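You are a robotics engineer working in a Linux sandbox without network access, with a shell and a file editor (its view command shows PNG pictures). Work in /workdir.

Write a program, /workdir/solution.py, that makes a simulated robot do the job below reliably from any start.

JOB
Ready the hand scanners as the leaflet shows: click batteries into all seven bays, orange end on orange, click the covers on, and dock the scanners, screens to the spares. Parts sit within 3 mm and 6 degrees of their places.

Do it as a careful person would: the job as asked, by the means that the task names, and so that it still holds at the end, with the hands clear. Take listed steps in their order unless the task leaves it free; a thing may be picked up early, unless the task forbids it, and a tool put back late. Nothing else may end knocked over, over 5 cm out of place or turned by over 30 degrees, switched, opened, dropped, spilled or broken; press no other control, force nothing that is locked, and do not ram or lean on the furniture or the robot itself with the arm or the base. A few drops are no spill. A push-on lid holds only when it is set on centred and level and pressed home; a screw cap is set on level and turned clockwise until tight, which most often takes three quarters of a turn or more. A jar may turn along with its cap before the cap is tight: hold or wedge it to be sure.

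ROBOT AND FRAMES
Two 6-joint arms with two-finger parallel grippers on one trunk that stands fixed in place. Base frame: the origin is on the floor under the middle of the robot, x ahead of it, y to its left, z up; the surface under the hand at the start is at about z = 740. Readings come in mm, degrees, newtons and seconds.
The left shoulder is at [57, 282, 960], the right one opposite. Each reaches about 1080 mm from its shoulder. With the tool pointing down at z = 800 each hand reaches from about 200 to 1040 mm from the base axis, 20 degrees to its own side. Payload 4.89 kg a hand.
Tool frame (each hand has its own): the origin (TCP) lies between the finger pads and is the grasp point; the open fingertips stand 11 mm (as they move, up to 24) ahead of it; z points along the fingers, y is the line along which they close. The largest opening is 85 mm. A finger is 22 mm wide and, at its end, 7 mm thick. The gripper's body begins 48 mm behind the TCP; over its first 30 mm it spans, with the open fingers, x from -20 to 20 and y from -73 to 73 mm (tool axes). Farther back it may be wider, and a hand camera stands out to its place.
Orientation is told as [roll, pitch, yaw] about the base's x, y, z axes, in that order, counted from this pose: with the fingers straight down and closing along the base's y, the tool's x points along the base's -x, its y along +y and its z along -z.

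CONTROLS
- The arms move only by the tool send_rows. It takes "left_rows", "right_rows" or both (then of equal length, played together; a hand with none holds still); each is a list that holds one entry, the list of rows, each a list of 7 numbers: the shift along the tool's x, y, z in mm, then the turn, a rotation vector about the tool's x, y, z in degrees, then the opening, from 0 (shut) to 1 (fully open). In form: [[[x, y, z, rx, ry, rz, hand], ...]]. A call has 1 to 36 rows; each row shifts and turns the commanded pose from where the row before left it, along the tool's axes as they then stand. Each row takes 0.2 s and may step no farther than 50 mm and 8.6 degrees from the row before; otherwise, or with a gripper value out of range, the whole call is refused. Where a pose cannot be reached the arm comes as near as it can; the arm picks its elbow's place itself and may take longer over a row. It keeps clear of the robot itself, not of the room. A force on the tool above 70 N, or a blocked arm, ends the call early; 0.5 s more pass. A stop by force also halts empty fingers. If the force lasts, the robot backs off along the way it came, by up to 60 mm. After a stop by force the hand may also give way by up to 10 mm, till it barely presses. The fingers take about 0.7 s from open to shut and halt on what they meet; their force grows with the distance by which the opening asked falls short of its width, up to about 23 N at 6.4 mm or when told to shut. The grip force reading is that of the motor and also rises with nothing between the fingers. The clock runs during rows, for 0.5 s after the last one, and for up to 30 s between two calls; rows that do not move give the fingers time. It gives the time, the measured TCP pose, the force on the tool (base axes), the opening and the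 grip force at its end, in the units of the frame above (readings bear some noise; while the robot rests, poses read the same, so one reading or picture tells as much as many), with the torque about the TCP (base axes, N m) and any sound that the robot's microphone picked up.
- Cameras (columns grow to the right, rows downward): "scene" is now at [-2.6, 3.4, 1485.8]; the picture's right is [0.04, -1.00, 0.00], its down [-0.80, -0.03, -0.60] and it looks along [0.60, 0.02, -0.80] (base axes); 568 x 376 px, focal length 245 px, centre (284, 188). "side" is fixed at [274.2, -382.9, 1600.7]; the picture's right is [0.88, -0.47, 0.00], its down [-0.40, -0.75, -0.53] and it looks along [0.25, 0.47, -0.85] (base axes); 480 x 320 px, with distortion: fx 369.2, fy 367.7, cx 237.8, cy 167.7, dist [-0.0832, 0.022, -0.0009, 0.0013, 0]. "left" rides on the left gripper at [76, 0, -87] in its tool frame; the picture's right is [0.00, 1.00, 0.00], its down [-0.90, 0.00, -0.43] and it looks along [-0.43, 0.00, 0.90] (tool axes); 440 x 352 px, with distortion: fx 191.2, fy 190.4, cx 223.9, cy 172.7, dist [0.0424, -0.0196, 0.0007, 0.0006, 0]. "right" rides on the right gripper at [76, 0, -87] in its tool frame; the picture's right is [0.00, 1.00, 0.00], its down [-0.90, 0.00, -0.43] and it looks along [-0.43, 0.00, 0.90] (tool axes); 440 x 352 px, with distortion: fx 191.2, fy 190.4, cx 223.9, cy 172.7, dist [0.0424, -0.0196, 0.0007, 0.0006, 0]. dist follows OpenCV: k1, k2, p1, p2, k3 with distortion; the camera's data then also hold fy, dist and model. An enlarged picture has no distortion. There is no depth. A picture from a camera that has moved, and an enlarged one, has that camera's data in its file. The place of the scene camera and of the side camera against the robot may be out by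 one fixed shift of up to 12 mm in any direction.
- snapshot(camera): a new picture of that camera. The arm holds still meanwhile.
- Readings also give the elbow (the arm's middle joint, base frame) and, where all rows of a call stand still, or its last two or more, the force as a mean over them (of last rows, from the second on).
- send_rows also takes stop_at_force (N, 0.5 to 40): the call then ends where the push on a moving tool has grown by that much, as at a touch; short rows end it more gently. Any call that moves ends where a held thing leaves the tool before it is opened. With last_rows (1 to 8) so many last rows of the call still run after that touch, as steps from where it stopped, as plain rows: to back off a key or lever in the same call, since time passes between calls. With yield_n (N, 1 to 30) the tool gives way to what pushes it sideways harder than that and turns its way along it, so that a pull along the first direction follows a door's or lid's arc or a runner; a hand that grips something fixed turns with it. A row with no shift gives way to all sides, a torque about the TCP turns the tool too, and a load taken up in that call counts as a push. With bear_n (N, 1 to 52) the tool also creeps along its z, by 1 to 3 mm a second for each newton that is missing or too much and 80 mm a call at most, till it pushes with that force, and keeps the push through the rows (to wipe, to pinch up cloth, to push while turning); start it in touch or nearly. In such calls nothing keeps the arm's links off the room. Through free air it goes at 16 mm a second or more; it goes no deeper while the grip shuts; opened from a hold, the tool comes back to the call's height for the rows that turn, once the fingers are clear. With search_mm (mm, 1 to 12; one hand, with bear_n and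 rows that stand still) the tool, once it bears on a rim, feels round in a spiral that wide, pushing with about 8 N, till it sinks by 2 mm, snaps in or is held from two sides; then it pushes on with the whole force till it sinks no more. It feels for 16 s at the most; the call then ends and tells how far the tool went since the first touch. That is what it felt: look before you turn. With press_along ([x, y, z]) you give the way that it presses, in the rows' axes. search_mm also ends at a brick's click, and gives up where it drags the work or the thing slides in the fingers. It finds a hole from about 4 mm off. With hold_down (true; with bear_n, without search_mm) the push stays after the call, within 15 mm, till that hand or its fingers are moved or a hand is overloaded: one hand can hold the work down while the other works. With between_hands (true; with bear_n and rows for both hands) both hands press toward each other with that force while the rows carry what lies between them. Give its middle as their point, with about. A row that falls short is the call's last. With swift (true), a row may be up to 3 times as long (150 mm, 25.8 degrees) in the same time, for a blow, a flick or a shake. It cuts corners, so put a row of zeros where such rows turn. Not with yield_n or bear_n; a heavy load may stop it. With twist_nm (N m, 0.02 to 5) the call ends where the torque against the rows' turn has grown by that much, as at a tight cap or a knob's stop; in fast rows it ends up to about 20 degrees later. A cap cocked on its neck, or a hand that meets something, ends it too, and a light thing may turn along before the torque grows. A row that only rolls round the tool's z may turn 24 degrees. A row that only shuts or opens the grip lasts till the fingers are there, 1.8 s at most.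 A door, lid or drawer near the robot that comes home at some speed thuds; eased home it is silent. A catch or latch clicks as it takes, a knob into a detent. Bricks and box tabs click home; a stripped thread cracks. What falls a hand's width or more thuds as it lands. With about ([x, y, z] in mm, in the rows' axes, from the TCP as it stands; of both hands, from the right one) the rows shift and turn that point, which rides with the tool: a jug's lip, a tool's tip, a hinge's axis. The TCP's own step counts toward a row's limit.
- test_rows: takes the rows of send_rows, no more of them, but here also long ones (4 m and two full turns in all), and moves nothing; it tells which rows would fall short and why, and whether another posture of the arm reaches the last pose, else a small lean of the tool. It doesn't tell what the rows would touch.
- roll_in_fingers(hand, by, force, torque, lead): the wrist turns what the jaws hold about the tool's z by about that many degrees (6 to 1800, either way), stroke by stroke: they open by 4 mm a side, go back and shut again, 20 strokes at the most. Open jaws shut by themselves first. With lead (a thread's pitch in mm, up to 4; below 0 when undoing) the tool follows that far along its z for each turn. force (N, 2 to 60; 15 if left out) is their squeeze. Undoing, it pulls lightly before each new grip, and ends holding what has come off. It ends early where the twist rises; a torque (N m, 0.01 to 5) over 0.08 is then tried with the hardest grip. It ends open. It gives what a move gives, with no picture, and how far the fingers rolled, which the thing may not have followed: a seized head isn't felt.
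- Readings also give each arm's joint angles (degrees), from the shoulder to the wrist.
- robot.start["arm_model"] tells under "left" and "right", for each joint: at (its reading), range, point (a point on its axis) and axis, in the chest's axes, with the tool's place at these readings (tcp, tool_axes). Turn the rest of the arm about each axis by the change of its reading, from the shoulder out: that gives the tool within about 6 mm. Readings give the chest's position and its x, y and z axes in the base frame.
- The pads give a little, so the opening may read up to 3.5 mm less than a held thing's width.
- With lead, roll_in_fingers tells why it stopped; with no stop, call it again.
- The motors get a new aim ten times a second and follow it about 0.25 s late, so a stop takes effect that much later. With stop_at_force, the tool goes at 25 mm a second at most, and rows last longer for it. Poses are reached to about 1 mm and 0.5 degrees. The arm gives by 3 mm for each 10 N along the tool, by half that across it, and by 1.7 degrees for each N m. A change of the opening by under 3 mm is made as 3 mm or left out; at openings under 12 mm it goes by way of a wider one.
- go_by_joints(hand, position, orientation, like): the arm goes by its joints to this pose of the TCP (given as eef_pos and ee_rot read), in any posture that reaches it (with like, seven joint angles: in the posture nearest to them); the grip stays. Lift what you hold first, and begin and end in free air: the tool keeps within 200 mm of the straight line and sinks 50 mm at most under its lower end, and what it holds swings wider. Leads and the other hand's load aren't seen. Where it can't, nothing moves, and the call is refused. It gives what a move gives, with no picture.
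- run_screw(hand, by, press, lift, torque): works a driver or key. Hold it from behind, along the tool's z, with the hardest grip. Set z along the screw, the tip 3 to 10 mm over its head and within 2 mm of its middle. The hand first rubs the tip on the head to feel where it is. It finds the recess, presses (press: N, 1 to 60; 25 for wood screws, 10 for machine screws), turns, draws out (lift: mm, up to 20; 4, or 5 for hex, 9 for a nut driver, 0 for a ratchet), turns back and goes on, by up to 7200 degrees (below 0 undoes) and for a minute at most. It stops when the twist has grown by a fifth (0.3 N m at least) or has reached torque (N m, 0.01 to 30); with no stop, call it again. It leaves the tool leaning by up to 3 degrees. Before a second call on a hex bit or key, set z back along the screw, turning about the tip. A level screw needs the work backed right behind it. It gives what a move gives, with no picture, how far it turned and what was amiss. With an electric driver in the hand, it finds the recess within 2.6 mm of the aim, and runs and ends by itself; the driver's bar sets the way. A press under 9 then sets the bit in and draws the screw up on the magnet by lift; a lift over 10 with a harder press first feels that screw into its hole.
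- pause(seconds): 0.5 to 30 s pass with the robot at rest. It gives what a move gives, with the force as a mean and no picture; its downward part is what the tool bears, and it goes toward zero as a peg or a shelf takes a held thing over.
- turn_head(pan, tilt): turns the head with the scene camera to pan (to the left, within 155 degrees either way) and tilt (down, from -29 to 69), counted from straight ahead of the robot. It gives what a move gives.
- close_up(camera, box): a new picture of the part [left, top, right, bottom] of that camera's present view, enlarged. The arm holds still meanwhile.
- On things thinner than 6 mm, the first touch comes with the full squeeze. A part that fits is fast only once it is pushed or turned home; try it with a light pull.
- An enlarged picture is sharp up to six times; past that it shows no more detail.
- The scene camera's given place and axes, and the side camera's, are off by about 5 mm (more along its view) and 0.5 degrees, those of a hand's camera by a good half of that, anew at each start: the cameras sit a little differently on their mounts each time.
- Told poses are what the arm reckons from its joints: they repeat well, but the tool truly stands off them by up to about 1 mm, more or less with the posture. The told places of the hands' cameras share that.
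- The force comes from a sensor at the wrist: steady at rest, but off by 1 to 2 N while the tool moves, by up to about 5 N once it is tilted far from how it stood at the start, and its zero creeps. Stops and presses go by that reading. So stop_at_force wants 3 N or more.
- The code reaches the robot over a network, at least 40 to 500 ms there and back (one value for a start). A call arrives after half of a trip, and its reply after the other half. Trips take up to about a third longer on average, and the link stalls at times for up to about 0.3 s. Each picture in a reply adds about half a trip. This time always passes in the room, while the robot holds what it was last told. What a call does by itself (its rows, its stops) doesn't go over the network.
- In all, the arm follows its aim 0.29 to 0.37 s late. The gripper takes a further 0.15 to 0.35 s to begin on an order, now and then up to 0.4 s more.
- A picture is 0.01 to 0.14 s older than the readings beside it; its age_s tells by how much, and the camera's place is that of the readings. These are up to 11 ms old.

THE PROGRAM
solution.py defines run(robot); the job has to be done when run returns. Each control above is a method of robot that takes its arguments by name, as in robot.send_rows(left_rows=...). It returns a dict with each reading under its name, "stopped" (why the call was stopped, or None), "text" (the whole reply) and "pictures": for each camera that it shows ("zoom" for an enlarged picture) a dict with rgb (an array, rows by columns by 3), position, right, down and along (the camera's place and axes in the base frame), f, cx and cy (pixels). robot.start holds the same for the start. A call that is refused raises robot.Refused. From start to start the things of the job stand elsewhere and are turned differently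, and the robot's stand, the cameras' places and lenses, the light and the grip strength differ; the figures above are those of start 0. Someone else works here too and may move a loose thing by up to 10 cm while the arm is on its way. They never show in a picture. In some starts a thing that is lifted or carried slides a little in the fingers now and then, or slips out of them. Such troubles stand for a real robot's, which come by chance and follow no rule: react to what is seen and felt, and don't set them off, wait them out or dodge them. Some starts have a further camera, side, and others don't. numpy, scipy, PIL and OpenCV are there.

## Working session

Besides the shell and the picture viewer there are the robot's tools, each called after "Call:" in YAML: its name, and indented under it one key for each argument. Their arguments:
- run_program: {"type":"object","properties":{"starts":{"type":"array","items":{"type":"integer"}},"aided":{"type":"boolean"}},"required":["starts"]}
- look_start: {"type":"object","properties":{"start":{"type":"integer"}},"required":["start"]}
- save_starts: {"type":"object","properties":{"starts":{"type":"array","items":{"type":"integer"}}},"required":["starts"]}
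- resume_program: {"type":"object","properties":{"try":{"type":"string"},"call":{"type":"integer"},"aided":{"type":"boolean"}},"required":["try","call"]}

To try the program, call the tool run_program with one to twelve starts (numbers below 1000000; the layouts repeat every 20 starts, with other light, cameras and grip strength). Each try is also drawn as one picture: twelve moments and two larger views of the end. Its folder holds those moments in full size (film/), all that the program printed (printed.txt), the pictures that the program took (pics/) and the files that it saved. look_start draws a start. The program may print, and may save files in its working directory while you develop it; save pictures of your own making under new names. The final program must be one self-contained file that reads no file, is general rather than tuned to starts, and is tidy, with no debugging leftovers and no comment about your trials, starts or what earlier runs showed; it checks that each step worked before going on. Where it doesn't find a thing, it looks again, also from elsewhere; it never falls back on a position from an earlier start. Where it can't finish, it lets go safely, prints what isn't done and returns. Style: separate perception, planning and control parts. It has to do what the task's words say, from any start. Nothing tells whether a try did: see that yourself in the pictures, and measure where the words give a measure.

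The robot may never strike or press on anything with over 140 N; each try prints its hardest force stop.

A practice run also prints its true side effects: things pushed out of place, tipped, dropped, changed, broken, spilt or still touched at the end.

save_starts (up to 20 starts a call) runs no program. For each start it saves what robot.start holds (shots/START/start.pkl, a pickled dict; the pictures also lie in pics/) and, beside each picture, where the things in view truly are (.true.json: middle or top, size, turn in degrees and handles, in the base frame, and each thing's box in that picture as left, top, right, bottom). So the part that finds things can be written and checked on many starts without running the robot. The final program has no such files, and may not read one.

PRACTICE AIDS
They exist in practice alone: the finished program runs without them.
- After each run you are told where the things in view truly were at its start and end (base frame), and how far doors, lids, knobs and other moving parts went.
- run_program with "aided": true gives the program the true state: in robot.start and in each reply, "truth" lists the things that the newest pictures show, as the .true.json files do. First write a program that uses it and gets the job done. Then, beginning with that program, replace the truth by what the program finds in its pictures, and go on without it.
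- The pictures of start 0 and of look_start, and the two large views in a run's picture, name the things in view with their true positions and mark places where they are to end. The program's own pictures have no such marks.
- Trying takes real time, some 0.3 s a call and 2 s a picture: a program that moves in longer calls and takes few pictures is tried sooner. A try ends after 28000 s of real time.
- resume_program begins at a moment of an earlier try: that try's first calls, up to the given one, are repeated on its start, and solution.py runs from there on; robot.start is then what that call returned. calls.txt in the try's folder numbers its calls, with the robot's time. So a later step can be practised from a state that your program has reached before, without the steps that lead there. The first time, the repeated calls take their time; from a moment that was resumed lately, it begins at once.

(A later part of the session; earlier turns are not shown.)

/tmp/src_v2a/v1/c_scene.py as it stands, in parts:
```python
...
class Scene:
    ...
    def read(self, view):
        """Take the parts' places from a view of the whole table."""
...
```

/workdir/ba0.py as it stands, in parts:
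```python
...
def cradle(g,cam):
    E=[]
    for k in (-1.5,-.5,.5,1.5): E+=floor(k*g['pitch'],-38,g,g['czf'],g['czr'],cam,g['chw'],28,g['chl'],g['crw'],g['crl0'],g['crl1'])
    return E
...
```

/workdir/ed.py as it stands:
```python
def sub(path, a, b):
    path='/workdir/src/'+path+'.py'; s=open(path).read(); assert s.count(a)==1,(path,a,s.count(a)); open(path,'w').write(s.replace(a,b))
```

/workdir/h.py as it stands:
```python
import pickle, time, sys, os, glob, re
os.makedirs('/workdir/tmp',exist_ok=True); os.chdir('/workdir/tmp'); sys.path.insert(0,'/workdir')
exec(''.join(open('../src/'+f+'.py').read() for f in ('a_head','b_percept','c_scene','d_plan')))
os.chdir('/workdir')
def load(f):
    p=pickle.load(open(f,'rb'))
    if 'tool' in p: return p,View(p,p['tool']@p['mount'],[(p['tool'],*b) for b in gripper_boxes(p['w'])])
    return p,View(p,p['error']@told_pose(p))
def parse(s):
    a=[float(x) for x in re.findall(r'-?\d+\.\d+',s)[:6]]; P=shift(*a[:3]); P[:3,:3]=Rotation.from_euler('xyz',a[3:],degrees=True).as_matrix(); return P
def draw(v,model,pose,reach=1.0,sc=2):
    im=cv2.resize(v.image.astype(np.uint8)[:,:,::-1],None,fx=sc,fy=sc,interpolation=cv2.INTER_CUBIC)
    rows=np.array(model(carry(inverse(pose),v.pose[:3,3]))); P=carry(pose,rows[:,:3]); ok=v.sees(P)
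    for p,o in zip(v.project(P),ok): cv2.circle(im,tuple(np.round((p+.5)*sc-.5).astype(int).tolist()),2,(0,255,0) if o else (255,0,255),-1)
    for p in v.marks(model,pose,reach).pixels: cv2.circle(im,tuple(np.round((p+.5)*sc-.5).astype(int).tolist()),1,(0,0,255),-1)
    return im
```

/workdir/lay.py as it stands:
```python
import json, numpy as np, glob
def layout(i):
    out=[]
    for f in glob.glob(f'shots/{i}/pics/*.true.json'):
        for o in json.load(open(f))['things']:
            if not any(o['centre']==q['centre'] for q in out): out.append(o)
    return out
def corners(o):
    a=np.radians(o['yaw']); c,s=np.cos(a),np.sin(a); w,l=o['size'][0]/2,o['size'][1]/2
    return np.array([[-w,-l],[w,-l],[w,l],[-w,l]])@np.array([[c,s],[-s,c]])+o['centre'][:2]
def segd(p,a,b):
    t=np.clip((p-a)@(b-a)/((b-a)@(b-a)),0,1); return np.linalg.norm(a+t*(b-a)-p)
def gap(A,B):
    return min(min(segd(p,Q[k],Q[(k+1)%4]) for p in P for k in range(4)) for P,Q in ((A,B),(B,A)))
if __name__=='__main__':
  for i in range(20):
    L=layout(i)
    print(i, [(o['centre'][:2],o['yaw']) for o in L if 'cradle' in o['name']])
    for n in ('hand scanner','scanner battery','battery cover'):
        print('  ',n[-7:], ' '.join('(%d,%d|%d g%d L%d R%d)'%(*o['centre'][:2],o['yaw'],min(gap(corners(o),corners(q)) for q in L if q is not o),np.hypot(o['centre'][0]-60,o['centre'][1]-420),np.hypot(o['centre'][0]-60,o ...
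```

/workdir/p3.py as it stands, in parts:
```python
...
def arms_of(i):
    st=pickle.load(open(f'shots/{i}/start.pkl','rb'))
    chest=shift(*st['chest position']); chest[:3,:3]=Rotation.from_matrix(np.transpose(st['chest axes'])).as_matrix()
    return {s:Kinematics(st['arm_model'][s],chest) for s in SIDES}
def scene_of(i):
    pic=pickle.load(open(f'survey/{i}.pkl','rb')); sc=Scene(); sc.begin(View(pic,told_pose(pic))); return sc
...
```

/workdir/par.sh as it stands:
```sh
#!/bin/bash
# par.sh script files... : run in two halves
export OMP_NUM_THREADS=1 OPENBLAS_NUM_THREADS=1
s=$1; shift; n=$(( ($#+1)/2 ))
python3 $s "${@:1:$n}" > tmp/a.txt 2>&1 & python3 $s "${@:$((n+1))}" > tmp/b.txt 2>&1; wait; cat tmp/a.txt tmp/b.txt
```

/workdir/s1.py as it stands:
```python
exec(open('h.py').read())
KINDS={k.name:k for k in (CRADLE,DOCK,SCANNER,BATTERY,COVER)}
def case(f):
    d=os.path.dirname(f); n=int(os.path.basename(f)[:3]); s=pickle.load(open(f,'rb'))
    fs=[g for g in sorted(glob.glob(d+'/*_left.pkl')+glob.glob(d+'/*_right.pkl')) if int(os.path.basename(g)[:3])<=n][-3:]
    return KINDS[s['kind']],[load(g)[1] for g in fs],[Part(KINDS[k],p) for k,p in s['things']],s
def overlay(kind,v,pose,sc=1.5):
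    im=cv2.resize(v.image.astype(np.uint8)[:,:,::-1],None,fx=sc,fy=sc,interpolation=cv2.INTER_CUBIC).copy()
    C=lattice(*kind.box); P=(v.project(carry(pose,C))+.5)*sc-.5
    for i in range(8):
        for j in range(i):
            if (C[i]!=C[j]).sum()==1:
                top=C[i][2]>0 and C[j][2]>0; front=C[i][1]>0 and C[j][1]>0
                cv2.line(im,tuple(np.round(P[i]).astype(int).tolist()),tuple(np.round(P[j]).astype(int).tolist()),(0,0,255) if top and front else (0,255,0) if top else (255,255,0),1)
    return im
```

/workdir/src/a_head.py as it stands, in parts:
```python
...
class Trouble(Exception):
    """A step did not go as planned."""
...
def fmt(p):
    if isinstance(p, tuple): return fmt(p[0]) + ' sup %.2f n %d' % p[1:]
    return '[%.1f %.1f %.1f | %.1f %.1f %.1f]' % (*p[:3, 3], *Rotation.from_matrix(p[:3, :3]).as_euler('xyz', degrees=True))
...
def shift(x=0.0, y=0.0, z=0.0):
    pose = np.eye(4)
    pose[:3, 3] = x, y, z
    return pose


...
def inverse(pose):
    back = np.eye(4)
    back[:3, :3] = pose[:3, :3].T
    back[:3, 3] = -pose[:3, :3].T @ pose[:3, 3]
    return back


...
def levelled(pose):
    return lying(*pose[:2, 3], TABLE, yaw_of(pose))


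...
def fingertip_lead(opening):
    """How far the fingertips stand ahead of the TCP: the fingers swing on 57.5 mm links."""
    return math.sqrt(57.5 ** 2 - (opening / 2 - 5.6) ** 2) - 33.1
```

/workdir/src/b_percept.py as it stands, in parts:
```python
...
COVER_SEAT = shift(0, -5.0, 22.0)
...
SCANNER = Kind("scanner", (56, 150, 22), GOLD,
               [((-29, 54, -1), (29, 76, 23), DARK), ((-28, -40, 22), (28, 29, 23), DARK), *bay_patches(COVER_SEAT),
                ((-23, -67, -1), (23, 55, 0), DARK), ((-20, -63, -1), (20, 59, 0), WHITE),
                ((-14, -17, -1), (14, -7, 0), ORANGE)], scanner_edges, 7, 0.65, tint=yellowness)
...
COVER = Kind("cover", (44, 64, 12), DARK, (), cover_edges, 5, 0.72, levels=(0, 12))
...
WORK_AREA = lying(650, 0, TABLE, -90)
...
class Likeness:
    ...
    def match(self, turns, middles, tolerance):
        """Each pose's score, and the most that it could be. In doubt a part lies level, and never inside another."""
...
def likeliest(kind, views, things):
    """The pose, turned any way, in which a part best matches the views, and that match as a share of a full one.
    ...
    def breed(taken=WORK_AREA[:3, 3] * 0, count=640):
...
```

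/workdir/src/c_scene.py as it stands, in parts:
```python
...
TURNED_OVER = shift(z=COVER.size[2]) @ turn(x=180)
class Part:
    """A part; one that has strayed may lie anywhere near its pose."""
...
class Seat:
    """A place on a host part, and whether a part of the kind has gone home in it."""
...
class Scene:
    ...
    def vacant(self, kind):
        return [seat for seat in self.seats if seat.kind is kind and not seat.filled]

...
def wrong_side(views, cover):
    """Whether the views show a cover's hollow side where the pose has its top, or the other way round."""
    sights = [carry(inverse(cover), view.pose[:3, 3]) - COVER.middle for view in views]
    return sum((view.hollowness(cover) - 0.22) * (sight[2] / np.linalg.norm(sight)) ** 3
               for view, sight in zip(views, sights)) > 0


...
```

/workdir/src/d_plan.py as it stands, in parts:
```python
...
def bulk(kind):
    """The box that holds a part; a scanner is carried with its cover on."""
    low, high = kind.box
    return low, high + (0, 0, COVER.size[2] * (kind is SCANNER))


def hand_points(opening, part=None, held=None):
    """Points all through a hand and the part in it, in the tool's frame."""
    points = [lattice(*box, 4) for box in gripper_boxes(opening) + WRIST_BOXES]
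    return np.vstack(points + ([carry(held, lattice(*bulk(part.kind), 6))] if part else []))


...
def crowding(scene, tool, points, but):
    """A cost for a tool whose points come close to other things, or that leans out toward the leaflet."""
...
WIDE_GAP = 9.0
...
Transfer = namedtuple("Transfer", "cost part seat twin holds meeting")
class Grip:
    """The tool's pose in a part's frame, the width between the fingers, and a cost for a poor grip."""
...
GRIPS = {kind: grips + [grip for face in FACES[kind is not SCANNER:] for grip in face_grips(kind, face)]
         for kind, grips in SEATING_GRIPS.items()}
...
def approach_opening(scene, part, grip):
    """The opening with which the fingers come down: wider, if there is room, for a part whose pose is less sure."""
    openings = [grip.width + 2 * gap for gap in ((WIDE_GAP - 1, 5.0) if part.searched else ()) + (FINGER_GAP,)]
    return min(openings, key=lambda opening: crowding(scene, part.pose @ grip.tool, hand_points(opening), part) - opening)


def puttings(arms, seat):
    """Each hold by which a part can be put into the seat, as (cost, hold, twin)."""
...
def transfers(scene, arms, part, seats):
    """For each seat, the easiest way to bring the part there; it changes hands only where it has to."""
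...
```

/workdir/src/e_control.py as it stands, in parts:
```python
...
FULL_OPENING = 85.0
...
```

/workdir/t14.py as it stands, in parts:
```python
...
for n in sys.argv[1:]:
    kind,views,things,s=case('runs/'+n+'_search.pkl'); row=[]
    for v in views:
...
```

```bash
cd /workdir && python3 - <<'EOF'
from ed import sub
sub('b_percept','''    def breed(taken=WORK_AREA[:3, 3] * 0, count=640):
''','''    def breed(shunned=math.inf, count=640):
''')
sub('b_percept','''            scores = likeness.match(turns, middles, tolerance)[0] - 1e3 * (np.linalg.norm(middles - taken, axis=1) < 25 * (tolerance > 1))
''','''            scores = likeness.match(turns, middles, tolerance)[0]
            scores[np.linalg.norm(middles - shunned, axis=1) < 25 * (tolerance > 1)] = -math.inf
''')
sub('b_percept','the last keeps away from the place that the others found.','the last begins away from the place that the others found.')
sub('b_percept','BRED = []; EDGE = 2.0; TILT = 1.0  #DBG','BRED = []  #DBG')
sub('b_percept','-8 * sunk - TILT * tilt, 0','-8 * sunk - tilt, 0')
sub('b_percept','lengths = EDGE * ((','lengths = 2 * ((')
sub('c_scene','BATTERY: 0.47, COVER: 0.52}','BATTERY: 0.55, COVER: 0.58}')
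sub('c_scene','self.failed_grips = []','self.failed_grasps = []')
sub('c_scene','levelled(pose) if found.lies_flat else pose','levelled(pose) if found.lies_flat or part is self.cradle else pose')
sub('d_plan','''def takings(scene, arms, part):
    """The cost of each hold by which the part can be taken from where it lies."""
    costs = {}
    for grip in GRIPS[part.kind]:
        grasp = part.pose @ grip.tool
        if grasp[2, 2] < -0.6:
            cost = crowding(scene, grasp, hand_points(grip.width + 2 * FINGER_GAP), part)
            cost += grip.cost + 200 * (1 + grasp[2, 2]) + 100 * part.failed_grips.count(grip)
''','''def upright_grips(part):
    """The grips with the fingers straight down, reaching more or less deep, on a part that leans."""
    low, high = bulk(part.kind)
    for axis, sign, depth in product(range(3), (1, -1), (3, -4)):
        span, across, up = (high - low)[axis], sign * np.eye(3)[axis], part.pose[2, :3]
        if span + 2 * WIDE_GAP < FULL_OPENING and abs(up[axis]) < 0.5 and np.abs(up).max() < 0.95:
            along = (across * (across @ up) - up) / math.sqrt(1 - up[axis] ** 2)
            tool = shift(*(low + high) / 2)
            tool[:3, :3] = np.column_stack([np.cross(across, along), across, along])
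            yield Grip(tool @ shift(z=depth - fingertip_lead(span)), span, 20 - 4 * depth)


def alike(first, second):
    """Whether two grasps put the fingers in the same places."""
    step = inverse(first) @ second
    return np.linalg.norm(step[:3, 3]) < 5 and np.abs(np.diag(step)).min() > 0.96


def takings(scene, arms, part):
    """The cost of each hold by which the part can be taken from where it lies."""
    costs = {}
    for grip in [*GRIPS[part.kind], *upright_grips(part)]:
        grasp = part.pose @ grip.tool
        if grasp[2, 2] < -0.6:
            cost = crowding(scene, grasp, hand_points(grip.width + 2 * FINGER_GAP), part)
            cost += grip.cost + 200 * (1 + grasp[2, 2]) + 200 * sum(alike(grasp, failed) for failed in part.failed_grasps)
''')
sub('d_plan','''FINGER_GAP = 3.0
''','''FULL_OPENING = 85.0
FINGER_GAP = 3.0
''')
sub('e_control','''FULL_OPENING = 85.0
''','')
sub('d_plan','if span + 2 * WIDE_GAP < 85:','if span + 2 * WIDE_GAP < FULL_OPENING:')
sub('d_plan','''# twin: the turn in the seat of a part that fits either way round; holds: one, or two with the
# part's pose at the meeting of the hands.
''','''# twin: the turn in the seat of a part that fits either way round, or None if the part is only to
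# be laid flat; holds: one, or two with the part's pose at the meeting of the hands.
''')
sub('d_plan','''    """For each seat, the easiest way to bring the part there; it changes hands only where it has to."""
''','''    """For each seat, the easiest way to bring the part there: at once, from hand to hand or by way of the table."""
''')
sub('d_plan','''        best = min((Transfer(taking[hold] + cost, part, seat, twin, [hold], None)
                    for cost, hold, twin in putting if hold in taking),
                   key=lambda way: way.cost, default=Transfer(math.inf, part, seat, None, [], None))
''','''        relaying = [(1e5 if part.lies_flat else 450, hold, None) for hold in taking]
        best = min((Transfer(taking[hold] + cost, part, seat, twin, [hold], None)
                    for cost, hold, twin in putting + relaying if hold in taking),
                   key=lambda way: way.cost, default=Transfer(math.inf, part, seat, None, [], None))
''')
sub('e_control','''            part.failed_grips.append(grip)
            raise''','''            part.failed_grasps.append(grasp)
            raise''')
sub('e_control','''        if not grip.width - 4 < self.width <= grip.width + 2:
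            raise''','''        if not grip.width - 4 < self.width <= grip.width + 2:
            part.failed_grasps.append(grasp)
            raise''')
sub('e_control','''        if way.meeting is not None:
''','''        if way.twin is None:
            raise Trouble(f"the {kind.name} has to be laid down and taken anew")
        if way.meeting is not None:
''')
sub('e_control','ATTEMPTS = 8','ATTEMPTS = 12')
EOF
cat > t16.py <<'EOF'
import sys
a=sys.argv[1:]; sys.argv=['x']; __name__='m'
exec(open('p3.py').read()); exec(open('s1.py').read().split('\n',1)[1])
for n in a:
    kind,views,things,s=case('runs/'+n+'_search.pkl'); lay=int(n.split('start')[1].split('/')[0])%20
    share,pose=likeliest(kind,views,things)
    if kind is COVER and wrong_side(views,pose): pose=pose@TURNED_OVER
    sc=scene_of(lay); arms=arms_of(lay); part=Part(kind,pose); part.searched=True
    sc.cradle.pose=things[0].pose; sc.things=lambda leave_out=None,things=things: things
    sc.loose=[t for t in things if t.kind is SCANNER]
    seat=Seat(COVER,sc.loose[0],COVER_SEAT) if kind is COVER else sc.vacant(kind)[0]
    T=takings(sc,arms,part); t=time.time()
    print(n,fmt(pose),[(round(c),'U' if h.grip not in GRIPS[kind] else 'S',h.grip.width) for h,c in sorted(T.items(),key=lambda x:x[1])[:6:2]])
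    w=next(transfers(sc,arms,part,{seat:puttings(arms,seat)})); print('    ',round(w.cost),'relay' if w.twin is None else len(w.holds),fmt(pose@w.holds[0].grip.tool),approach_opening(sc,part,w.holds[0].grip)-w.holds[0].grip.width,'%.0fs'%(time.time()-t))
EOF
./par.sh t16.py 020_start27/420 020_start27/632 020_start29/332 020_start40/299 020_start27/221 018_start35/326
```

```text
020_start27/420 [582.1 118.5 765.0 | 179.5 58.4 -89.5] [(73, 'U', np.float64(64.0)), (76, 'U', np.float64(64.0)), (244, 'U', np.float64(64.0))]
     373 2 [582.1 123.6 783.8 | -179.7 0.0 91.0] 16.0 4s
020_start27/632 [594.2 116.2 764.5 | 179.5 52.4 -92.5] [(47, 'U', np.float64(64.0)), (48, 'U', np.float64(64.0)), (140, 'U', np.float64(64.0))]
     350 2 [594.4 120.9 782.9 | -179.7 0.0 87.8] 16.0 5s
020_start29/332 [565.0 245.0 755.1 | 0.1 -45.1 -134.7] [(25, 'U', np.float64(64.0)), (26, 'U', np.float64(64.0)), (53, 'U', np.float64(64.0))]
     145 1 [575.9 256.1 770.6 | -179.9 -45.1 -134.7] 16.0 0s
020_start40/299 [396.0 262.8 764.1 | 156.0 0.2 -2.7] [(19, 'U', np.float64(44.0)), (44, 'S', np.float64(44.0)), (56, 'S', np.float64(44.0))]
     428 2 [395.9 260.3 777.6 | -179.8 -0.0 87.3] 16.0 8s
020_start27/221 [787.7 42.8 773.1 | 30.7 3.5 -85.3] [(25, 'U', np.float64(36.0)), (38, 'S', np.float64(36.0)), (40, 'U', np.float64(36.0))]
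     54 1 [773.3 40.1 797.6 | 175.9 30.7 -177.4] 16.0 0s
018_start35/326 [670.5 137.6 773.0 | -179.6 66.1 174.2] [(31, 'S', np.float64(34.0)), (39, 'U', np.float64(34.0)), (43, 'S', np.float64(34.0))]
     378 2 [694.6 135.0 785.6 | 156.1 -0.2 -96.2] 16.0 2s
```

```bash
cd /workdir; ls; wc -l src/*; cat build.py
```

```text
ba0.py
build.py
d1.py
d2.py
d3.py
ed.py
h.py
k1.py
k2.py
lay.py
lib0.py
m1.py
m2.py
m3.py
mont.py
p1.py
p2.py
p3.py
par.sh
pics
r1.py
r2.py
r3.py
r4.py
rep.py
runs
s1.py
shots
show.py
solution.py
src
start0
survey
t1.py
t10.py
t11.py
t12.py
t13.py
t14.py
t15.py
t16.py
t2.py
t2b.py
t3.py
t4.py
t5.py
t6.py
t7.py
t8.py
t9.py
t_mask.py
tmp
tmp.png
tmp2.png
vis0.py
    115 src/a_head.py
    556 src/b_percept.py
    248 src/c_scene.py
    334 src/d_plan.py
    399 src/e_control.py
     42 src/k_kin.py
      0 src/old
      0 src/v1
     38 src/x_drop.py
     32 src/x_late.py
     37 src/z_dbg.py
   1801 total
import sys, re
src=''.join(open('/workdir/src/'+f+'.py').read() for f in ('a_head','b_percept','c_scene','d_plan','e_control'))
args=sys.argv[1:]
if 'final' in args:
    src=re.sub(r'[ ]*#DBG\{\n.*?#DBG\}\n','',src,flags=re.S)
    src=''.join(l for l in src.splitlines(True) if not l.rstrip().endswith('#DBG'))
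if 'final' not in args: src+=open('/workdir/src/z_dbg.py').read()
for a in args:
    if a.endswith('.py'): src+=open('/workdir/src/'+a).read()
open('/workdir/solution.py','w').write(src)
compile(src,'solution.py','exec'); print(len(src.splitlines()),'lines')wc: src/old: Is a directory
wc: src/v1: Is a directory
```

```bash
cd /workdir; cat src/a_head.py src/b_percept.py | head -c 29500
```

```text
"""Ready the hand scanners: batteries into all seven bays, covers on, scanners docked.

Lengths are in mm, angles in degrees, forces in N. A pose is a 4 x 4 matrix, in the base frame
unless its name says otherwise. A part's frame has its origin in the middle of its underside,
x across the part, y toward its orange end (the cradle's: toward the docks) and z up.
"""
import math
from collections import namedtuple
from functools import lru_cache
from itertools import product

import cv2
import numpy as np
from scipy.ndimage import binary_fill_holes, distance_transform_edt, maximum_filter1d
from scipy.optimize import least_squares, linear_sum_assignment
from scipy.spatial.transform import Rotation

SIDES = ("left", "right")
TABLE = 740.0


class Trouble(Exception):
    """A step did not go as planned."""
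#DBG{
import pickle, time, warnings
warnings.simplefilter('ignore', UserWarning)
LOG = open('log.txt', 'w')
CALLS = [0]
def log(*a):
    print(*a, file=LOG, flush=True)
def fmt(p):
    if isinstance(p, tuple): return fmt(p[0]) + ' sup %.2f n %d' % p[1:]
    return '[%.1f %.1f %.1f | %.1f %.1f %.1f]' % (*p[:3, 3], *Rotation.from_matrix(p[:3, :3]).as_euler('xyz', degrees=True))
def keep(name, picture, **more):
    name = '%03d_%s' % (CALLS[0], name)
    pickle.dump(dict(picture, **more), open(name + '.pkl', 'wb'))
#DBG}


# ======================================================================================
# Geometry
# ======================================================================================

def shift(x=0.0, y=0.0, z=0.0):
    pose = np.eye(4)
    pose[:3, 3] = x, y, z
    return pose


def turn(x=0.0, y=0.0, z=0.0):
    """The pose turned by the rotation vector (x, y, z)."""
    pose = np.eye(4)
    pose[:3, :3] = Rotation.from_rotvec(np.radians([x, y, z])).as_matrix()
    return pose


def nudge(six):
    return shift(*six[:3]) @ turn(*six[3:])


def difference(a, b):
    """Shift and rotation vector that lead from pose a to pose b, in a's axes."""
    step = inverse(a) @ b
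    return np.r_[step[:3, 3], np.degrees(Rotation.from_matrix(step[:3, :3]).as_rotvec())]


def inverse(pose):
    back = np.eye(4)
    back[:3, :3] = pose[:3, :3].T
    back[:3, 3] = -pose[:3, :3].T @ pose[:3, 3]
    return back


def carry(pose, points):
    return np.asarray(points, float) @ pose[:3, :3].T + pose[:3, 3]


def lying(x, y, z, yaw):
    return shift(x, y, z) @ turn(z=yaw)


def yaw_of(pose):
    """The turn about the vertical of a level part or of a tool that points down."""
    return math.degrees(math.atan2(-pose[0, 1], pose[1, 1]))


def wrap(angle):
    return (angle + 180.0) % 360.0 - 180.0


def apart(a, b):
    """Horizontal distance between two poses."""
    return float(np.linalg.norm(a[:2, 3] - b[:2, 3]))


def at_height(pose, z):
    return shift(z=z - pose[2, 3]) @ pose


def lattice(low, high, count=2):
    """Points all through a box: with a count of two, its corners."""
    return np.array(list(product(*np.linspace(low, high, count).T)))


def levelled(pose):
    return lying(*pose[:2, 3], TABLE, yaw_of(pose))


FINGERS_DOWN = np.diag([-1.0, 1.0, -1.0, 1.0])


def fingertip_lead(opening):
    """How far the fingertips stand ahead of the TCP: the fingers swing on 57.5 mm links."""
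    return math.sqrt(57.5 ** 2 - (opening / 2 - 5.6) ** 2) - 33.1


# ======================================================================================
# Perception: models of the parts
# ======================================================================================

# Colour measures (weights of red, green and blue) that rise across an edge.
LIGHT = np.array([0.35, 0.5, 0.15])
RED = np.array([1.0, 0.0, 0.0])
GREEN = np.array([0.0, 1.0, 0.0])
WARM = np.array([0.6, 0.0, -0.8])
YELLOW = np.array([0.6, 0.5, -0.6])

SPARE_BAYS = [shift(x, -38.2, 16.0) for x in (-96, -32, 32, 96)]
DOCKS = [shift(x, 46.6, 16.0) for x in (-90, 0, 90)]
DOCK_DEPTH = 28.0
BAY_DEPTH = 3.5
SCANNER_BAY = shift(0, -5.0, 22.0 - BAY_DEPTH)
COVER_SEAT = shift(0, -5.0, 22.0)
UPRIGHT = turn(z=180) @ turn(x=90) @ shift(0, 75, -11)


def edge(a, b, colour, count, trim=1.5, face=(0, 0, 1)):
    """Points on the edge a-b as rows (point, tangent, side, colour).

    The colour measure is higher on the left of the edge, seen from outside its face.
    """
    a, b = np.array(a, float), np.array(b, float)
    length = np.linalg.norm(b - a)
    tangent = (b - a) / length
    along = np.linspace(trim, length - trim, count) if count > 1 else [length / 2]
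    return [np.r_[a + tangent * s, tangent, np.cross(face, tangent), colour] for s in along]


def outline(x0, x1, y0, y1, z, colour, count, trim=1.5):
    """The near, right, far and left edge of a level rectangle that is richer in the colour."""
    corners = [(x0, y0, z), (x1, y0, z), (x1, y1, z), (x0, y1, z)]
    return [edge(corners[k], corners[(k + 1) % 4], colour, count, trim) for k in range(4)]


def placed(model, pose, eye):
    """The edges of a model that sits at the pose."""
    rows = np.reshape(model(carry(inverse(pose), eye)), (-1, 12))
    turned = (rows[:, 3:9].reshape(-1, 3) @ pose[:3, :3].T).reshape(-1, 6)
    return list(np.hstack([carry(pose, rows[:, :3]), turned, rows[:, 9:]]))


def bay_edges(bay, eye, rim, depth):
    """The printed floor of an empty bay, as far as its rim lets the eye see it."""
    x, y, floor = bay[:3, 3]

    def border(middle, half, sign, seen_from):
        lip = middle + sign * (half + rim)
        hidden_to = lip + (lip - seen_from) * depth / (eye[2] - floor - depth)
        return (lip, floor + depth) if sign * (lip - hidden_to) > 0.6 else (lip - 0.6 * sign, floor)

    (right, z1), (left, z2) = border(x, 18, 1, eye[0]), border(x, 18, -1, eye[0])
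    (far, z3), (near, z4) = border(y, 28, 1, eye[1]), border(y, 28, -1, eye[1])
    rows = edge((right, y - 24, z1), (right, y + 12, z1), LIGHT, 8)
    rows += edge((left, y + 12, z2), (left, y - 24, z2), LIGHT, 8)
    rows += edge((x + 16, far, z3), (x - 16, far, z3), RED, 7)
    rows += edge((x - 16, near, z4), (x + 16, near, z4), LIGHT, 7)
    rows += edge((x - 15, y + 14.5, floor), (x + 15, y + 14.5, floor), WARM, 8)
    for pad in (x - 9, x, x + 9):
        sides = outline(pad - 2.6, pad + 2.6, y + 21.1, y + 27.0, floor + 0.1, GREEN, 1)
        rows += sides[0] + sides[1] + sides[3]
    return rows


def dock_edges(dock):
    x, y, floor = dock[:3, 3]
    top = floor + DOCK_DEPTH
    sides = outline(x - 34.8, x + 34.8, y - 17.8, y + 17.8, top, LIGHT, 6, 4)
    del sides[2]
    sides += outline(x - 30.6, x + 30.6, y - 13.6, y + 13.6, top, -LIGHT, 6, 4)
    return sum(sides, [])


def cradle_edges(eye, bays=SPARE_BAYS, docks=()):
    rows = [row for bay in bays for row in bay_edges(bay, eye, 0.6, 3.0)]
    return rows + [row for dock in docks for row in dock_edges(dock)]


def screen_edges():
    """A scanner's front: the yellow rim, the screen and the orange key."""
    rim, panel = outline(-28, 28, -75, 54, 0, YELLOW, 12, 3), outline(-23, 23, -66.7, 54, 0, -YELLOW, 12, 3)
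    del rim[2], panel[2]
    screen, key = outline(-20.2, 20.2, -2, 59, 0, LIGHT, 6, 3), outline(-13.9, 13.9, -17.3, -7.2, 0, WARM, 6, 3)
    return sum(rim + panel + screen + key, [])


def scanner_edges(eye, bay=False):
    """The yellow bands on a scanner's back and, if asked, its empty bay; or else its front."""
    z = 22.0
    if eye[2] < z:
        return screen_edges() if eye[2] < 0 else []
    rows = edge((26, -39.6, z), (-26, -39.6, z), YELLOW, 10)
    rows += edge((-26, 29.2, z), (26, 29.2, z), YELLOW, 10)
    rows += edge((26, 53.9, z), (-26, 53.9, z), YELLOW, 10)
    if eye[0] < 27:
        rows += edge((28, -71, z), (28, -41, z), YELLOW, 7) + edge((28, 31, z), (28, 52, z), YELLOW, 5)
    if eye[0] > -27:
        rows += edge((-28, -41, z), (-28, -71, z), YELLOW, 7) + edge((-28, 52, z), (-28, 31, z), YELLOW, 5)
    return rows + (bay_edges(SCANNER_BAY, eye, 1.1, BAY_DEPTH) if bay else [])


def battery_edges(eye):
    z = 13.0
    if eye[2] < z:
        return []
    rows = sum(outline(-15.1, 15.1, -25.1, 11.1, z + 0.1, RED, 8, 2), [])
    rows += edge((-17, 15, z), (17, 15, z), WARM, 10)
    if eye[1] < 26:
        rows += edge((17, 28, z), (-17, 28, z), WARM, 8)
    if eye[0] < 17:
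        rows += edge((18, 16, z), (18, 28, z), WARM, 4)
    if eye[0] > -17:
        rows += edge((-18, 28, z), (-18, 16, z), WARM, 4)
    return rows


def cover_edges(eye):
    """A cover's dark silhouette: the edges between a face that the eye sees and one that it doesn't."""
    half, axes, rows = np.array([22.0, 32.0, 6.0]), np.eye(3), []
    middle = half * axes[2]
    for along, first, second in product(range(3), (1, -1), (1, -1)):
        normals = np.array([first * axes[along - 1], second * axes[along - 2]])
        seen = normals @ (eye - middle) > np.abs(normals) @ half
        if seen[0] != seen[1]:
            outward, reach = normals.sum(0), half[along] - 2
            rows += [np.r_[middle + outward * half + s * axes[along], axes[along], -outward, -LIGHT]
                     for s in np.linspace(-reach, reach, int(reach / 2))]
    return rows


WHITE, DARK, BLUE, ORANGE, GOLD = range(5)
PAINTS = np.float32([(170, 178, 190), (50, 55, 62), (35, 65, 125), (190, 95, 35), (200, 160, 30)])
TABLE_GREY = (140, 145, 150)
CELL = 2.0


class Kind:
    """A kind of part: a box of one shade with patches (low corner, high corner, shade) of others.

    edges is its fine model. Its stamp is its look from above with a rim of table, one pixel to a
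    cell, to be matched at the levels and through the tint with at least that score.
    """

    def __init__(self, name, size, shade, patches=(), edges=None, rim=0, score=1.0, levels=None, tint=np.copy):
        def shades_at(points):
            shades = np.full(points.shape[:-1], shade)
            for low, high, other in patches:
                shades[np.all((points > low) & (points < high), -1)] = other
            return shades

        self.name, self.size, self.edges = name, np.array(size, float), edges
        self.score, self.levels, self.tint = score, levels or size[2:], tint
        half = self.size / 2
        self.middle = half * (0, 0, 1)
        self.box = self.middle - half, self.middle + half
        x, y = np.meshgrid(*(np.arange(0.5 - h - rim, h + rim) for h in half[:2]))
        image = PAINTS[shades_at(np.dstack([x, y, np.full_like(x, size[2] + 0.5)]))]
        image[(abs(x) > half[0]) | (abs(y) > half[1])] = TABLE_GREY
        self.stamp = cv2.resize(image, None, fx=1 / CELL, fy=1 / CELL, interpolation=cv2.INTER_AREA)
        skin = []
        for normal in np.vstack([np.eye(3), -np.eye(3)]):
            spans = [[n * h] if n else np.linspace(0.7 - h, h - 0.7, int(h / 1.5) + 1) for n, h in zip(normal, half)]
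            skin += [(*point, *normal) for point in product(*spans)]
        self.skin, self.normals = np.hsplit(np.array(skin), 2)
        self.shades = shades_at(self.middle + self.skin + self.normals / 2)
        rims = [(np.insert(signs, axis, 0), np.eye(3)[axis], along) for axis in range(3) for signs in product((1, -1), repeat=2)
                for along in np.linspace(-0.85, 0.85, 1 + int(12 * size[axis] / max(size)))]
        self.rim_faces, tangents, alongs = map(np.array, zip(*rims))
        self.rims = (self.rim_faces + tangents * alongs[:, None]) * half
        self.ahead = self.rims + tangents


def bay_patches(bay):
    x, y, z = bay[:3, 3]
    return [((x - 18, y - 28, z), (x + 18, y + 15, z + 1), WHITE), ((x - 18, y + 15, z), (x + 18, y + 28, z + 1), ORANGE)]


def yellowness(image):
    return np.maximum(image @ np.float32([-0.5, 1.5, -1.0]), 0)


CRADLE = Kind("cradle", (270, 154, 16), DARK, sum(map(bay_patches, SPARE_BAYS), []), cradle_edges, -4, 0.68)
DOCK = Kind("dock", (70, 36, DOCK_DEPTH), DARK)
BAY = Kind("bay", (42, 62, 0), DARK, bay_patches(shift()), score=0.45)
SCANNER = Kind("scanner", (56, 150, 22), GOLD,
               [((-29, 54, -1), (29, 76, 23), DARK), ((-28, -40, 22), (28, 29, 23), DARK), *bay_patches(COVER_SEAT),
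                ((-23, -67, -1), (23, 55, 0), DARK), ((-20, -63, -1), (20, 59, 0), WHITE),
                ((-14, -17, -1), (14, -7, 0), ORANGE)], scanner_edges, 7, 0.65, tint=yellowness)
BATTERY = Kind("battery", (36, 56, 13), BLUE,
               [((-19, 15, 0), (19, 29, 14), ORANGE), ((-15, -25, 13), (15, 11, 14), WHITE)], battery_edges, 1, 0.55)
COVER = Kind("cover", (44, 64, 12), DARK, (), cover_edges, 5, 0.72, levels=(0, 12))


# ======================================================================================
# Perception: pictures
# ======================================================================================

WORK_AREA = lying(650, 0, TABLE, -90)
WORK_RADIUS = 540.0
DIRECTIONS = 12
TOLERANCES = (6, 3, 1, 0)

Marks = namedtuple("Marks", "points pixels normals tried")
Fit = namedtuple("Fit", "pose support count")


def gripper_boxes(opening):
    """Boxes (low corner, high corner) in the tool frame that hold the gripper's parts."""
    half, tip = opening / 2, fingertip_lead(opening)
    boxes = [((-38, -40, -150), (38, 40, -72)), ((-21, -45, -80), (21, 45, -56))]
    for x, y0, y1, z0, z1 in ((11.5, half - 1, half + 6.5, tip - 7, tip + 1),
                              (12, half - 1, half + 13, tip - 40, tip - 6.5),
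                              (21, half - 3, half + 33, tip - 62, tip - 37),
                              (21, 5, 75, -95, tip - 58)):
        boxes += [((-x, y0, z0), (x, y1, z1)), ((-x, -y1, z0), (x, -y0, z1))]
    return boxes


def told_pose(picture):
    u, _, vt = np.linalg.svd(np.column_stack([picture[k] for k in ("right", "down", "along")]))
    pose = shift(*picture["position"])
    pose[:3, :3] = u @ vt
    return pose


class View:
    """One picture with its camera, and the boxes (pose, low, high) that block its sight."""

    def __init__(self, picture, pose, blockers=()):
        self.image = picture["rgb"].astype(np.float32)
        self.pose = pose
        self.lens = np.array([[picture["f"], 0, picture["cx"] - 0.5],
                              [0, picture.get("fy", picture["f"]), picture["cy"] - 0.5], [0, 0, 1]])
        self.blockers = list(blockers)

    def project(self, points, camera=None):
        rays = carry(inverse(self.pose if camera is None else camera), points) @ self.lens.T
        return rays[..., :2] / np.maximum(rays[..., 2:], 1.0)

    def sample(self, pixels):
        pixels = pixels.astype(np.float32)
        return cv2.remap(self.image, pixels[..., 0], pixels[..., 1], cv2.INTER_CUBIC,
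                         borderMode=cv2.BORDER_REPLICATE)

    def hidden(self, points, boxes):
        hidden = np.zeros(len(points), bool)
        for pose, low, high in boxes:
            back = inverse(pose)
            eye = carry(back, self.pose[:3, 3])
            rays = carry(back, points) - eye + 1e-9
            a, b = (np.array(low) - eye) / rays, (np.array(high) - eye) / rays
            enter, leave = np.minimum(a, b).max(-1), np.maximum(a, b).min(-1)
            hidden |= (enter < leave) & (enter < 1) & (leave > 0)
        return hidden

    def sees(self, points):
        pixels = self.project(points)
        framed = np.all((pixels > 3) & (pixels < np.array(self.image.shape[1::-1]) - 4), -1)
        return framed & ~self.hidden(points, self.blockers)

    def pixels(self, points):
        """The rows and columns at which the points appear, kept within the picture."""
        last = np.array(self.image.shape[1::-1]) - 1
        return tuple(np.moveaxis(np.clip(self.project(points) + 0.5, 0, last).astype(int), -1, 0)[::-1])

    def beneath(self, pixels, z):
        """The points at those heights that appear at the pixels."""
        rays = np.c_[pixels, np.ones(len(pixels))] @ np.linalg.inv(self.lens).T @ self.pose[:3, :3].T
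        return self.pose[:3, 3] + rays * ((z - self.pose[2, 3]) / rays[:, 2])[:, None]

    def grown(self, image, by, at):
        """The image with its bright areas grown by so many mm, as measured at that point."""
        radius = round(by * self.lens[0, 0] / max(carry(inverse(self.pose), at)[2], 100))
        return cv2.dilate(np.float32(image), np.ones((2 * radius + 1,) * 2))

    def balanced(self):
        """The picture's red, green and blue, as shares of the table's."""
        image = cv2.GaussianBlur(self.image, (0, 0), 0.8) + 6
        faintest = image.min(2)
        grey = np.median(image[faintest >= np.median(faintest)], 0)
        return np.moveaxis(image / np.clip(grey, 0.87 * grey.mean(), 1.15 * grey.mean()), 2, 0)

    def shades(self):
        red, green, blue = self.balanced()
        warm = red > 2.2 * blue
        return np.select([blue > 1.6 * red, warm & (green < 0.62 * red), warm, green < 0.56], [BLUE, ORANGE, GOLD, DARK], WHITE)

    def evidence(self, things):
        """For each shade and pixel: 1 where the shade shows, less if one of the things explains it, else -1."""
        expected = np.zeros(self.image.shape[:2], np.uint8)
        for thing in sorted(things, key=lambda thing: carry(thing.pose, thing.kind.middle)[2]):
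            kind, layer = thing.kind, np.zeros_like(expected)
            facing = kind.normals @ (carry(inverse(thing.pose), self.pose[:3, 3]) - kind.middle) > 0
            layer[self.pixels(carry(thing.pose, kind.middle + kind.skin[facing]))] = kind.shades[facing] + 1
            layer = self.grown(layer, 2, thing.pose[:3, 3])
            expected[layer > 0] = layer[layer > 0]
        shades = self.shades()
        maps = [np.select([shades <= DARK, shades == BLUE], [0.2, -0.3], -1)]
        for shade in (DARK, BLUE, ORANGE, GOLD):
            explained = self.grown(expected == shade + 1, 3, WORK_AREA[:3, 3])
            maps.append(np.select([shades == shade, shades == DARK], [1 - 0.7 * explained, -0.4], -1))
        maps[DARK] += (shades == WHITE) * np.clip(5 * (0.85 - self.balanced()[1]), 0, 1.3)  # a glint
        unseen = cv2.rectangle(np.zeros_like(expected), (0, 0), expected.shape[::-1], 1, 5)
        for pose, low, high in self.blockers:
            cv2.fillConvexPoly(unseen, cv2.convexHull(np.int32(self.project(carry(pose, lattice(low, high, 6))))), 1)
        return np.float32(np.where(unseen, -0.4, maps))

    def creases(self):
        """For each direction and pixel: positive where a crisp edge runs that way, as no shadow's does."""
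        logs = np.log(self.image + 25).mean(2)
        sharp, soft = (np.array(np.gradient(cv2.GaussianBlur(logs, (0, 0), blur))) for blur in (1.3, 4))
        thin = cv2.Canny(*np.int16(sharp[::-1] * 1e4), 60, 130, L2gradient=True) > 0
        crispness = ((sharp - soft) * sharp).sum(0) / (np.hypot(*sharp) + 1e-9)
        strength, angle = thin * np.clip(crispness / 0.014 - 0.25, 0, 1), np.arctan2(sharp[1], -sharp[0])
        return [cv2.dilate(np.float32(strength * (np.abs(np.sin(angle - way)) < 0.28)), np.ones((3, 3))) - 0.25
                for way in np.arange(DIRECTIONS) * np.pi / DIRECTIONS]

    def depths(self, things):
        """How far away each pixel shows one of the things."""
        depths = np.full(self.image.shape[:2], 1e4)
        for thing in things:
            points = carry(thing.pose, thing.kind.middle + thing.kind.skin)
            np.minimum.at(depths, self.pixels(points), np.linalg.norm(points - self.pose[:3, 3], axis=1))
        return -self.grown(-depths, 2, WORK_AREA[:3, 3])

    def plan(self, frame, radius, levels):
        """The lightest of the level planes about the frame, as seen from above."""
        cells = int(2 * radius / CELL) + 1
        planes = []
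        for z in levels:
            corner = inverse(self.pose) @ frame @ shift(-radius, -radius, z)
            mapping = self.lens @ (corner[:3, [0, 1, 3]] * [CELL, CELL, 1])
            planes.append(cv2.warpPerspective(self.image, mapping, (cells, cells), borderMode=cv2.BORDER_REPLICATE,
                                              flags=cv2.INTER_LINEAR | cv2.WARP_INVERSE_MAP))
        return np.max(planes, axis=0)

    def find(self, kind, frame, radius, any_turn=True):
        """Rough poses of what looks like the kind within the radius of the frame, the best first."""
        border = radius + max(kind.stamp.shape) * CELL / 2
        found = []
        for yaw in range(0, 90, 6) if any_turn else range(-12, 13, 6):
            turned = frame @ turn(z=yaw)
            plan = kind.tint(self.plan(turned, border, kind.levels))
            plan[::2, ::2] += 16  # a grain, so that faint shades score low
            for quarter in range(4 if any_turn else 1):
                stamp = kind.tint(np.rot90(kind.stamp, -quarter)).copy()
                scores = cv2.matchTemplate(plan, stamp, cv2.TM_CCOEFF_NORMED)
                peaks = (scores > kind.score) & (scores == cv2.dilate(scores, np.ones((15, 15))))
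                for cell in np.argwhere(peaks):
                    y, x = (cell + (np.array(stamp.shape[:2]) - 1) / 2) * CELL - border
                    if math.hypot(x, y) < radius:
                        found.append((scores[tuple(cell)], turned @ lying(x, y, 0, 90 * quarter)))
        best = []
        for score, pose in sorted(found, key=lambda pair: -pair[0]):
            if all(apart(pose, other) > 0.7 * kind.size[0] for other in best):
                if kind is not BATTERY or self.blueness(pose) > 1.3:
                    best.append(pose)
                    log('      like', kind.name, round(float(score), 2), fmt(pose))  #DBG
        return best

    def blueness(self, battery):
        """How much bluer than its label a battery's frame looks: about 1 where there is none."""
        x, y = np.meshgrid(np.arange(-19, 19.1), np.arange(-29, 15.1))
        colours = self.sample(self.project(carry(battery, np.dstack([x, y, np.full_like(x, 13)])))) + 10
        frame, label = np.percentile(colours[..., 2] / colours[..., 0], (88, 35))
        return frame / label

    def hollowness(self, cover):
        """How much darker than its middle the face of a cover is along the rim: the hollow one is, the top is not."""
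        def light(x, y):
            x, y = np.meshgrid(x, y)
            return np.median(self.sample(self.project(carry(cover, np.dstack([x, y, np.full_like(x, z)])))) @ LIGHT) + 5

        z = 12.0 * (carry(inverse(cover), self.pose[:3, 3])[2] > 6)
        inset, span = np.arange(3.0, 9.1), np.linspace(-1, 1, 15)
        bands = [min(light([sign * (22 - d)], 20 * span) for d in inset) for sign in (1, -1)]
        bands += [min(light(12 * span, [sign * (32 - d)]) for d in inset) for sign in (1, -1)]
        return 1 - sorted(bands)[1] / light(8 * span, 16 * span)

    def marks(self, model, pose, reach):
        """Seek the model's edges within reach (mm) of where the pose puts them."""
        rows = np.reshape(model(carry(inverse(pose), self.pose[:3, 3])), (-1, 12))
        rows = rows[self.sees(carry(pose, rows[:, :3]))]
        if not len(rows):
            return Marks(np.zeros((0, 3)), np.zeros((0, 2)), np.zeros((0, 2)), 0)
        points = rows[:, :3]
        pixels = self.project(carry(pose, points))
        along = self.project(carry(pose, points + 0.5 * rows[:, 3:6])) - pixels
        aside = self.project(carry(pose, points + 0.5 * rows[:, 6:9])) - pixels
        normals = along[:, ::-1] * [-1, 1] / np.linalg.norm(along, axis=1, keepdims=True)
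        normals *= np.where((normals * aside).sum(1, keepdims=True) < 0, -1, 1)
        span = max(2.0, reach * 2 * np.median(np.linalg.norm(along, axis=1)))
        offsets = np.arange(-span, span + 0.01, 0.25)
        line = pixels[:, None] + normals[:, None] * offsets[:, None]
        colours = sum(self.sample(line + along[:, None] * k) for k in (-2, -1, 0, 1, 2)) / 5
        measure = (colours * rows[:, None, 9:]).sum(2).astype(np.float32)
        slope = 4 * np.gradient(cv2.GaussianBlur(measure, (13, 1), 2.0), axis=1)
        best = slope[:, 1:-1].argmax(1) + 1
        before, peak, after = (slope[np.arange(len(best)), best + k] for k in (-1, 0, 1))
        fine = np.clip(0.5 * (before - after) / np.minimum(before - 2 * peak + after, -1e-6), -1, 1)
        found = (peak > 2.0) & (peak >= before) & (peak >= after)
        pixels = pixels + normals * (offsets[best] + 0.25 * fine)[:, None]
        return Marks(points[found], pixels[found], normals[found], len(rows))

    def misses(self, marks, pose, camera=None):
        """How many pixels each mark lies off the model's edge."""
        return ((self.project(carry(pose, marks.points), camera) - marks.pixels) * marks.normals).sum(1)

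    def fit(self, model, guess, spread, reaches=(4, 2, 1, 0.7)):
        """The pose near the guess that lays the model's edges on those in the picture.

        spread tells how far each of the guess's three shifts and three turns may be out.
        """
        prior = np.diag(1 / np.square(spread))
        six = np.zeros(6)
        for reach in reaches:
            marks = self.marks(model, guess @ nudge(six), reach)
            if len(marks.points) < 8:
                return Fit(guess, 0.0, 0)
            pose = guess @ nudge(six)
            base = self.misses(marks, pose)
            slopes = np.stack([self.misses(marks, guess @ nudge(six + 0.01 * axis)) - base
                               for axis in np.eye(6)], 1) / 0.01
            step = np.zeros(6)
            for scale in (1.0, 0.6, 0.35, 0.2, 0.2):
                misses = base + slopes @ step
                weighted = slopes.T * (4 / (1 + (misses / max(0.3, 1.5 * scale * reach)) ** 2))
                step -= np.linalg.solve(weighted @ slopes + prior, weighted @ misses + prior @ (six + step))
            six += step
        pose = guess @ nudge(six)
        count = int((np.abs(self.misses(marks, pose)) < 0.8).sum())
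        return Fit(pose, count / marks.tried, count)


def calibrate(views, cradle):
    """The mount error of a hand's camera and the cradle's pose, from views of the empty cradle.

    Each view may also be a little out by itself, as the told poses of the arm are.
    """
    def unpack(x):
        slips = x[10:].reshape(-1, 3)
        return [shift(*own) @ view.pose @ nudge(x[:6]) for view, own in zip(views, slips)], cradle @ lying(*x[6:10])

    def misfit(x):
        cameras, pose = unpack(x)
        misses = [view.misses(seen, pose, camera) for view, seen, camera in zip(views, marks, cameras)]
        return np.concatenate([m / (1 + (m / 0.3) ** 2) ** 0.25 for m in misses] + [0.5 * x / spread])

    marks = []
    for view in views:
        rough = view.find(CRADLE, cradle, 25, any_turn=False) or [cradle]
        fit = view.fit(cradle_edges, rough[0], (8, 8, 6, 1, 1, 3), (6, 4, 2, 1, 0.7))
        log('   cal view', fmt(fit))  #DBG
        if fit.support < 0.7:
            raise Trouble("the cradle is not where it was seen")
        marks.append(view.marks(cradle_edges, fit.pose, 0.7))
    spread = np.r_[3, 3, 5, 0.5, 0.5, 0.5, 30, 30, 0.5, 5, np.full(3 * len(views), 0.35)]
    x = least_squares(misfit, np.zeros(len(spread)), method="lm").x
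    log('   calib', np.round(x, 2).tolist())  #DBG
    if np.abs(x[10:]).max() > 1.8:
        raise Trouble("the views of the cradle disagree")
    return nudge(x[:6]), unpack(x)[1]


def relief(things):
    """A function that gives the height of the table, or of the things on it, under points."""
    def cells(points):
        index = (points[..., :2] - WORK_AREA[:2, 3] + WORK_RADIUS) / 4
        return tuple(np.moveaxis(np.clip(index, 0, len(heights) - 1).astype(int), -1, 0))

    heights = np.full((int(WORK_RADIUS / 2),) * 2, TABLE)
    for thing in things:
        points = carry(thing.pose, thing.kind.middle + thing.kind.skin)
        np.maximum.at(heights, cells(points), points[:, 2] - BAY_DEPTH * (thing.kind is SCANNER))
    heights = cv2.erode(heights, np.ones((3, 3)))
    return lambda points: heights[cells(points)]


class Likeness:
    """How well a part of one kind matches the shades and the creases in a few views of one place."""

    def __init__(self, kind, views, things, random):
        self.kind, self.views, self.random = kind, views, random
        self.some = random.permutation(len(kind.skin))[:400]
        self.ground = relief(thing for thing in things if thing.kind is not DOCK and (kind, thing.kind) != (COVER, BATTERY))
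        self.depths = [view.depths(things) for view in views]
        evidence = [[*view.evidence(things), *view.creases()] for view in views]
        self.maps = {by: [np.array([cv2.GaussianBlur(view.grown(layer, by, WORK_AREA[:3, 3]), (0, 0), 1.2 + by) for layer in maps])
                          for view, maps in zip(views, evidence)] for by in TOLERANCES}

    def match(self, turns, middles, tolerance):
        """Each pose's score, and the most that it could be. In doubt a part lies level, and never inside another."""
        kind, backs = self.kind, turns.inv().as_matrix()
        shades, normals = kind.shades[self.some], kind.normals[self.some]
        skin, rims, ahead = (points @ backs + middles[:, None] for points in (kind.skin[self.some], kind.rims, kind.ahead))
        sunk = np.maximum((self.ground(skin) - skin[..., 2]).max(1) - 1 - tolerance, 0)
        tilt = np.degrees(np.arccos(np.abs(backs[..., 2]).max(1).clip(0.98, 1)))
        total, most = -8 * sunk - tilt, 0
        for view, maps, depths in zip(self.views, self.maps[tolerance], self.depths):
            eye = view.pose[:3, 3]
            sight = turns.inv().apply(eye - middles)
            nearness = 300 / np.linalg.norm(sight, axis=1, keepdims=True)
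            areas = np.maximum(sight @ normals.T, 0) 
```

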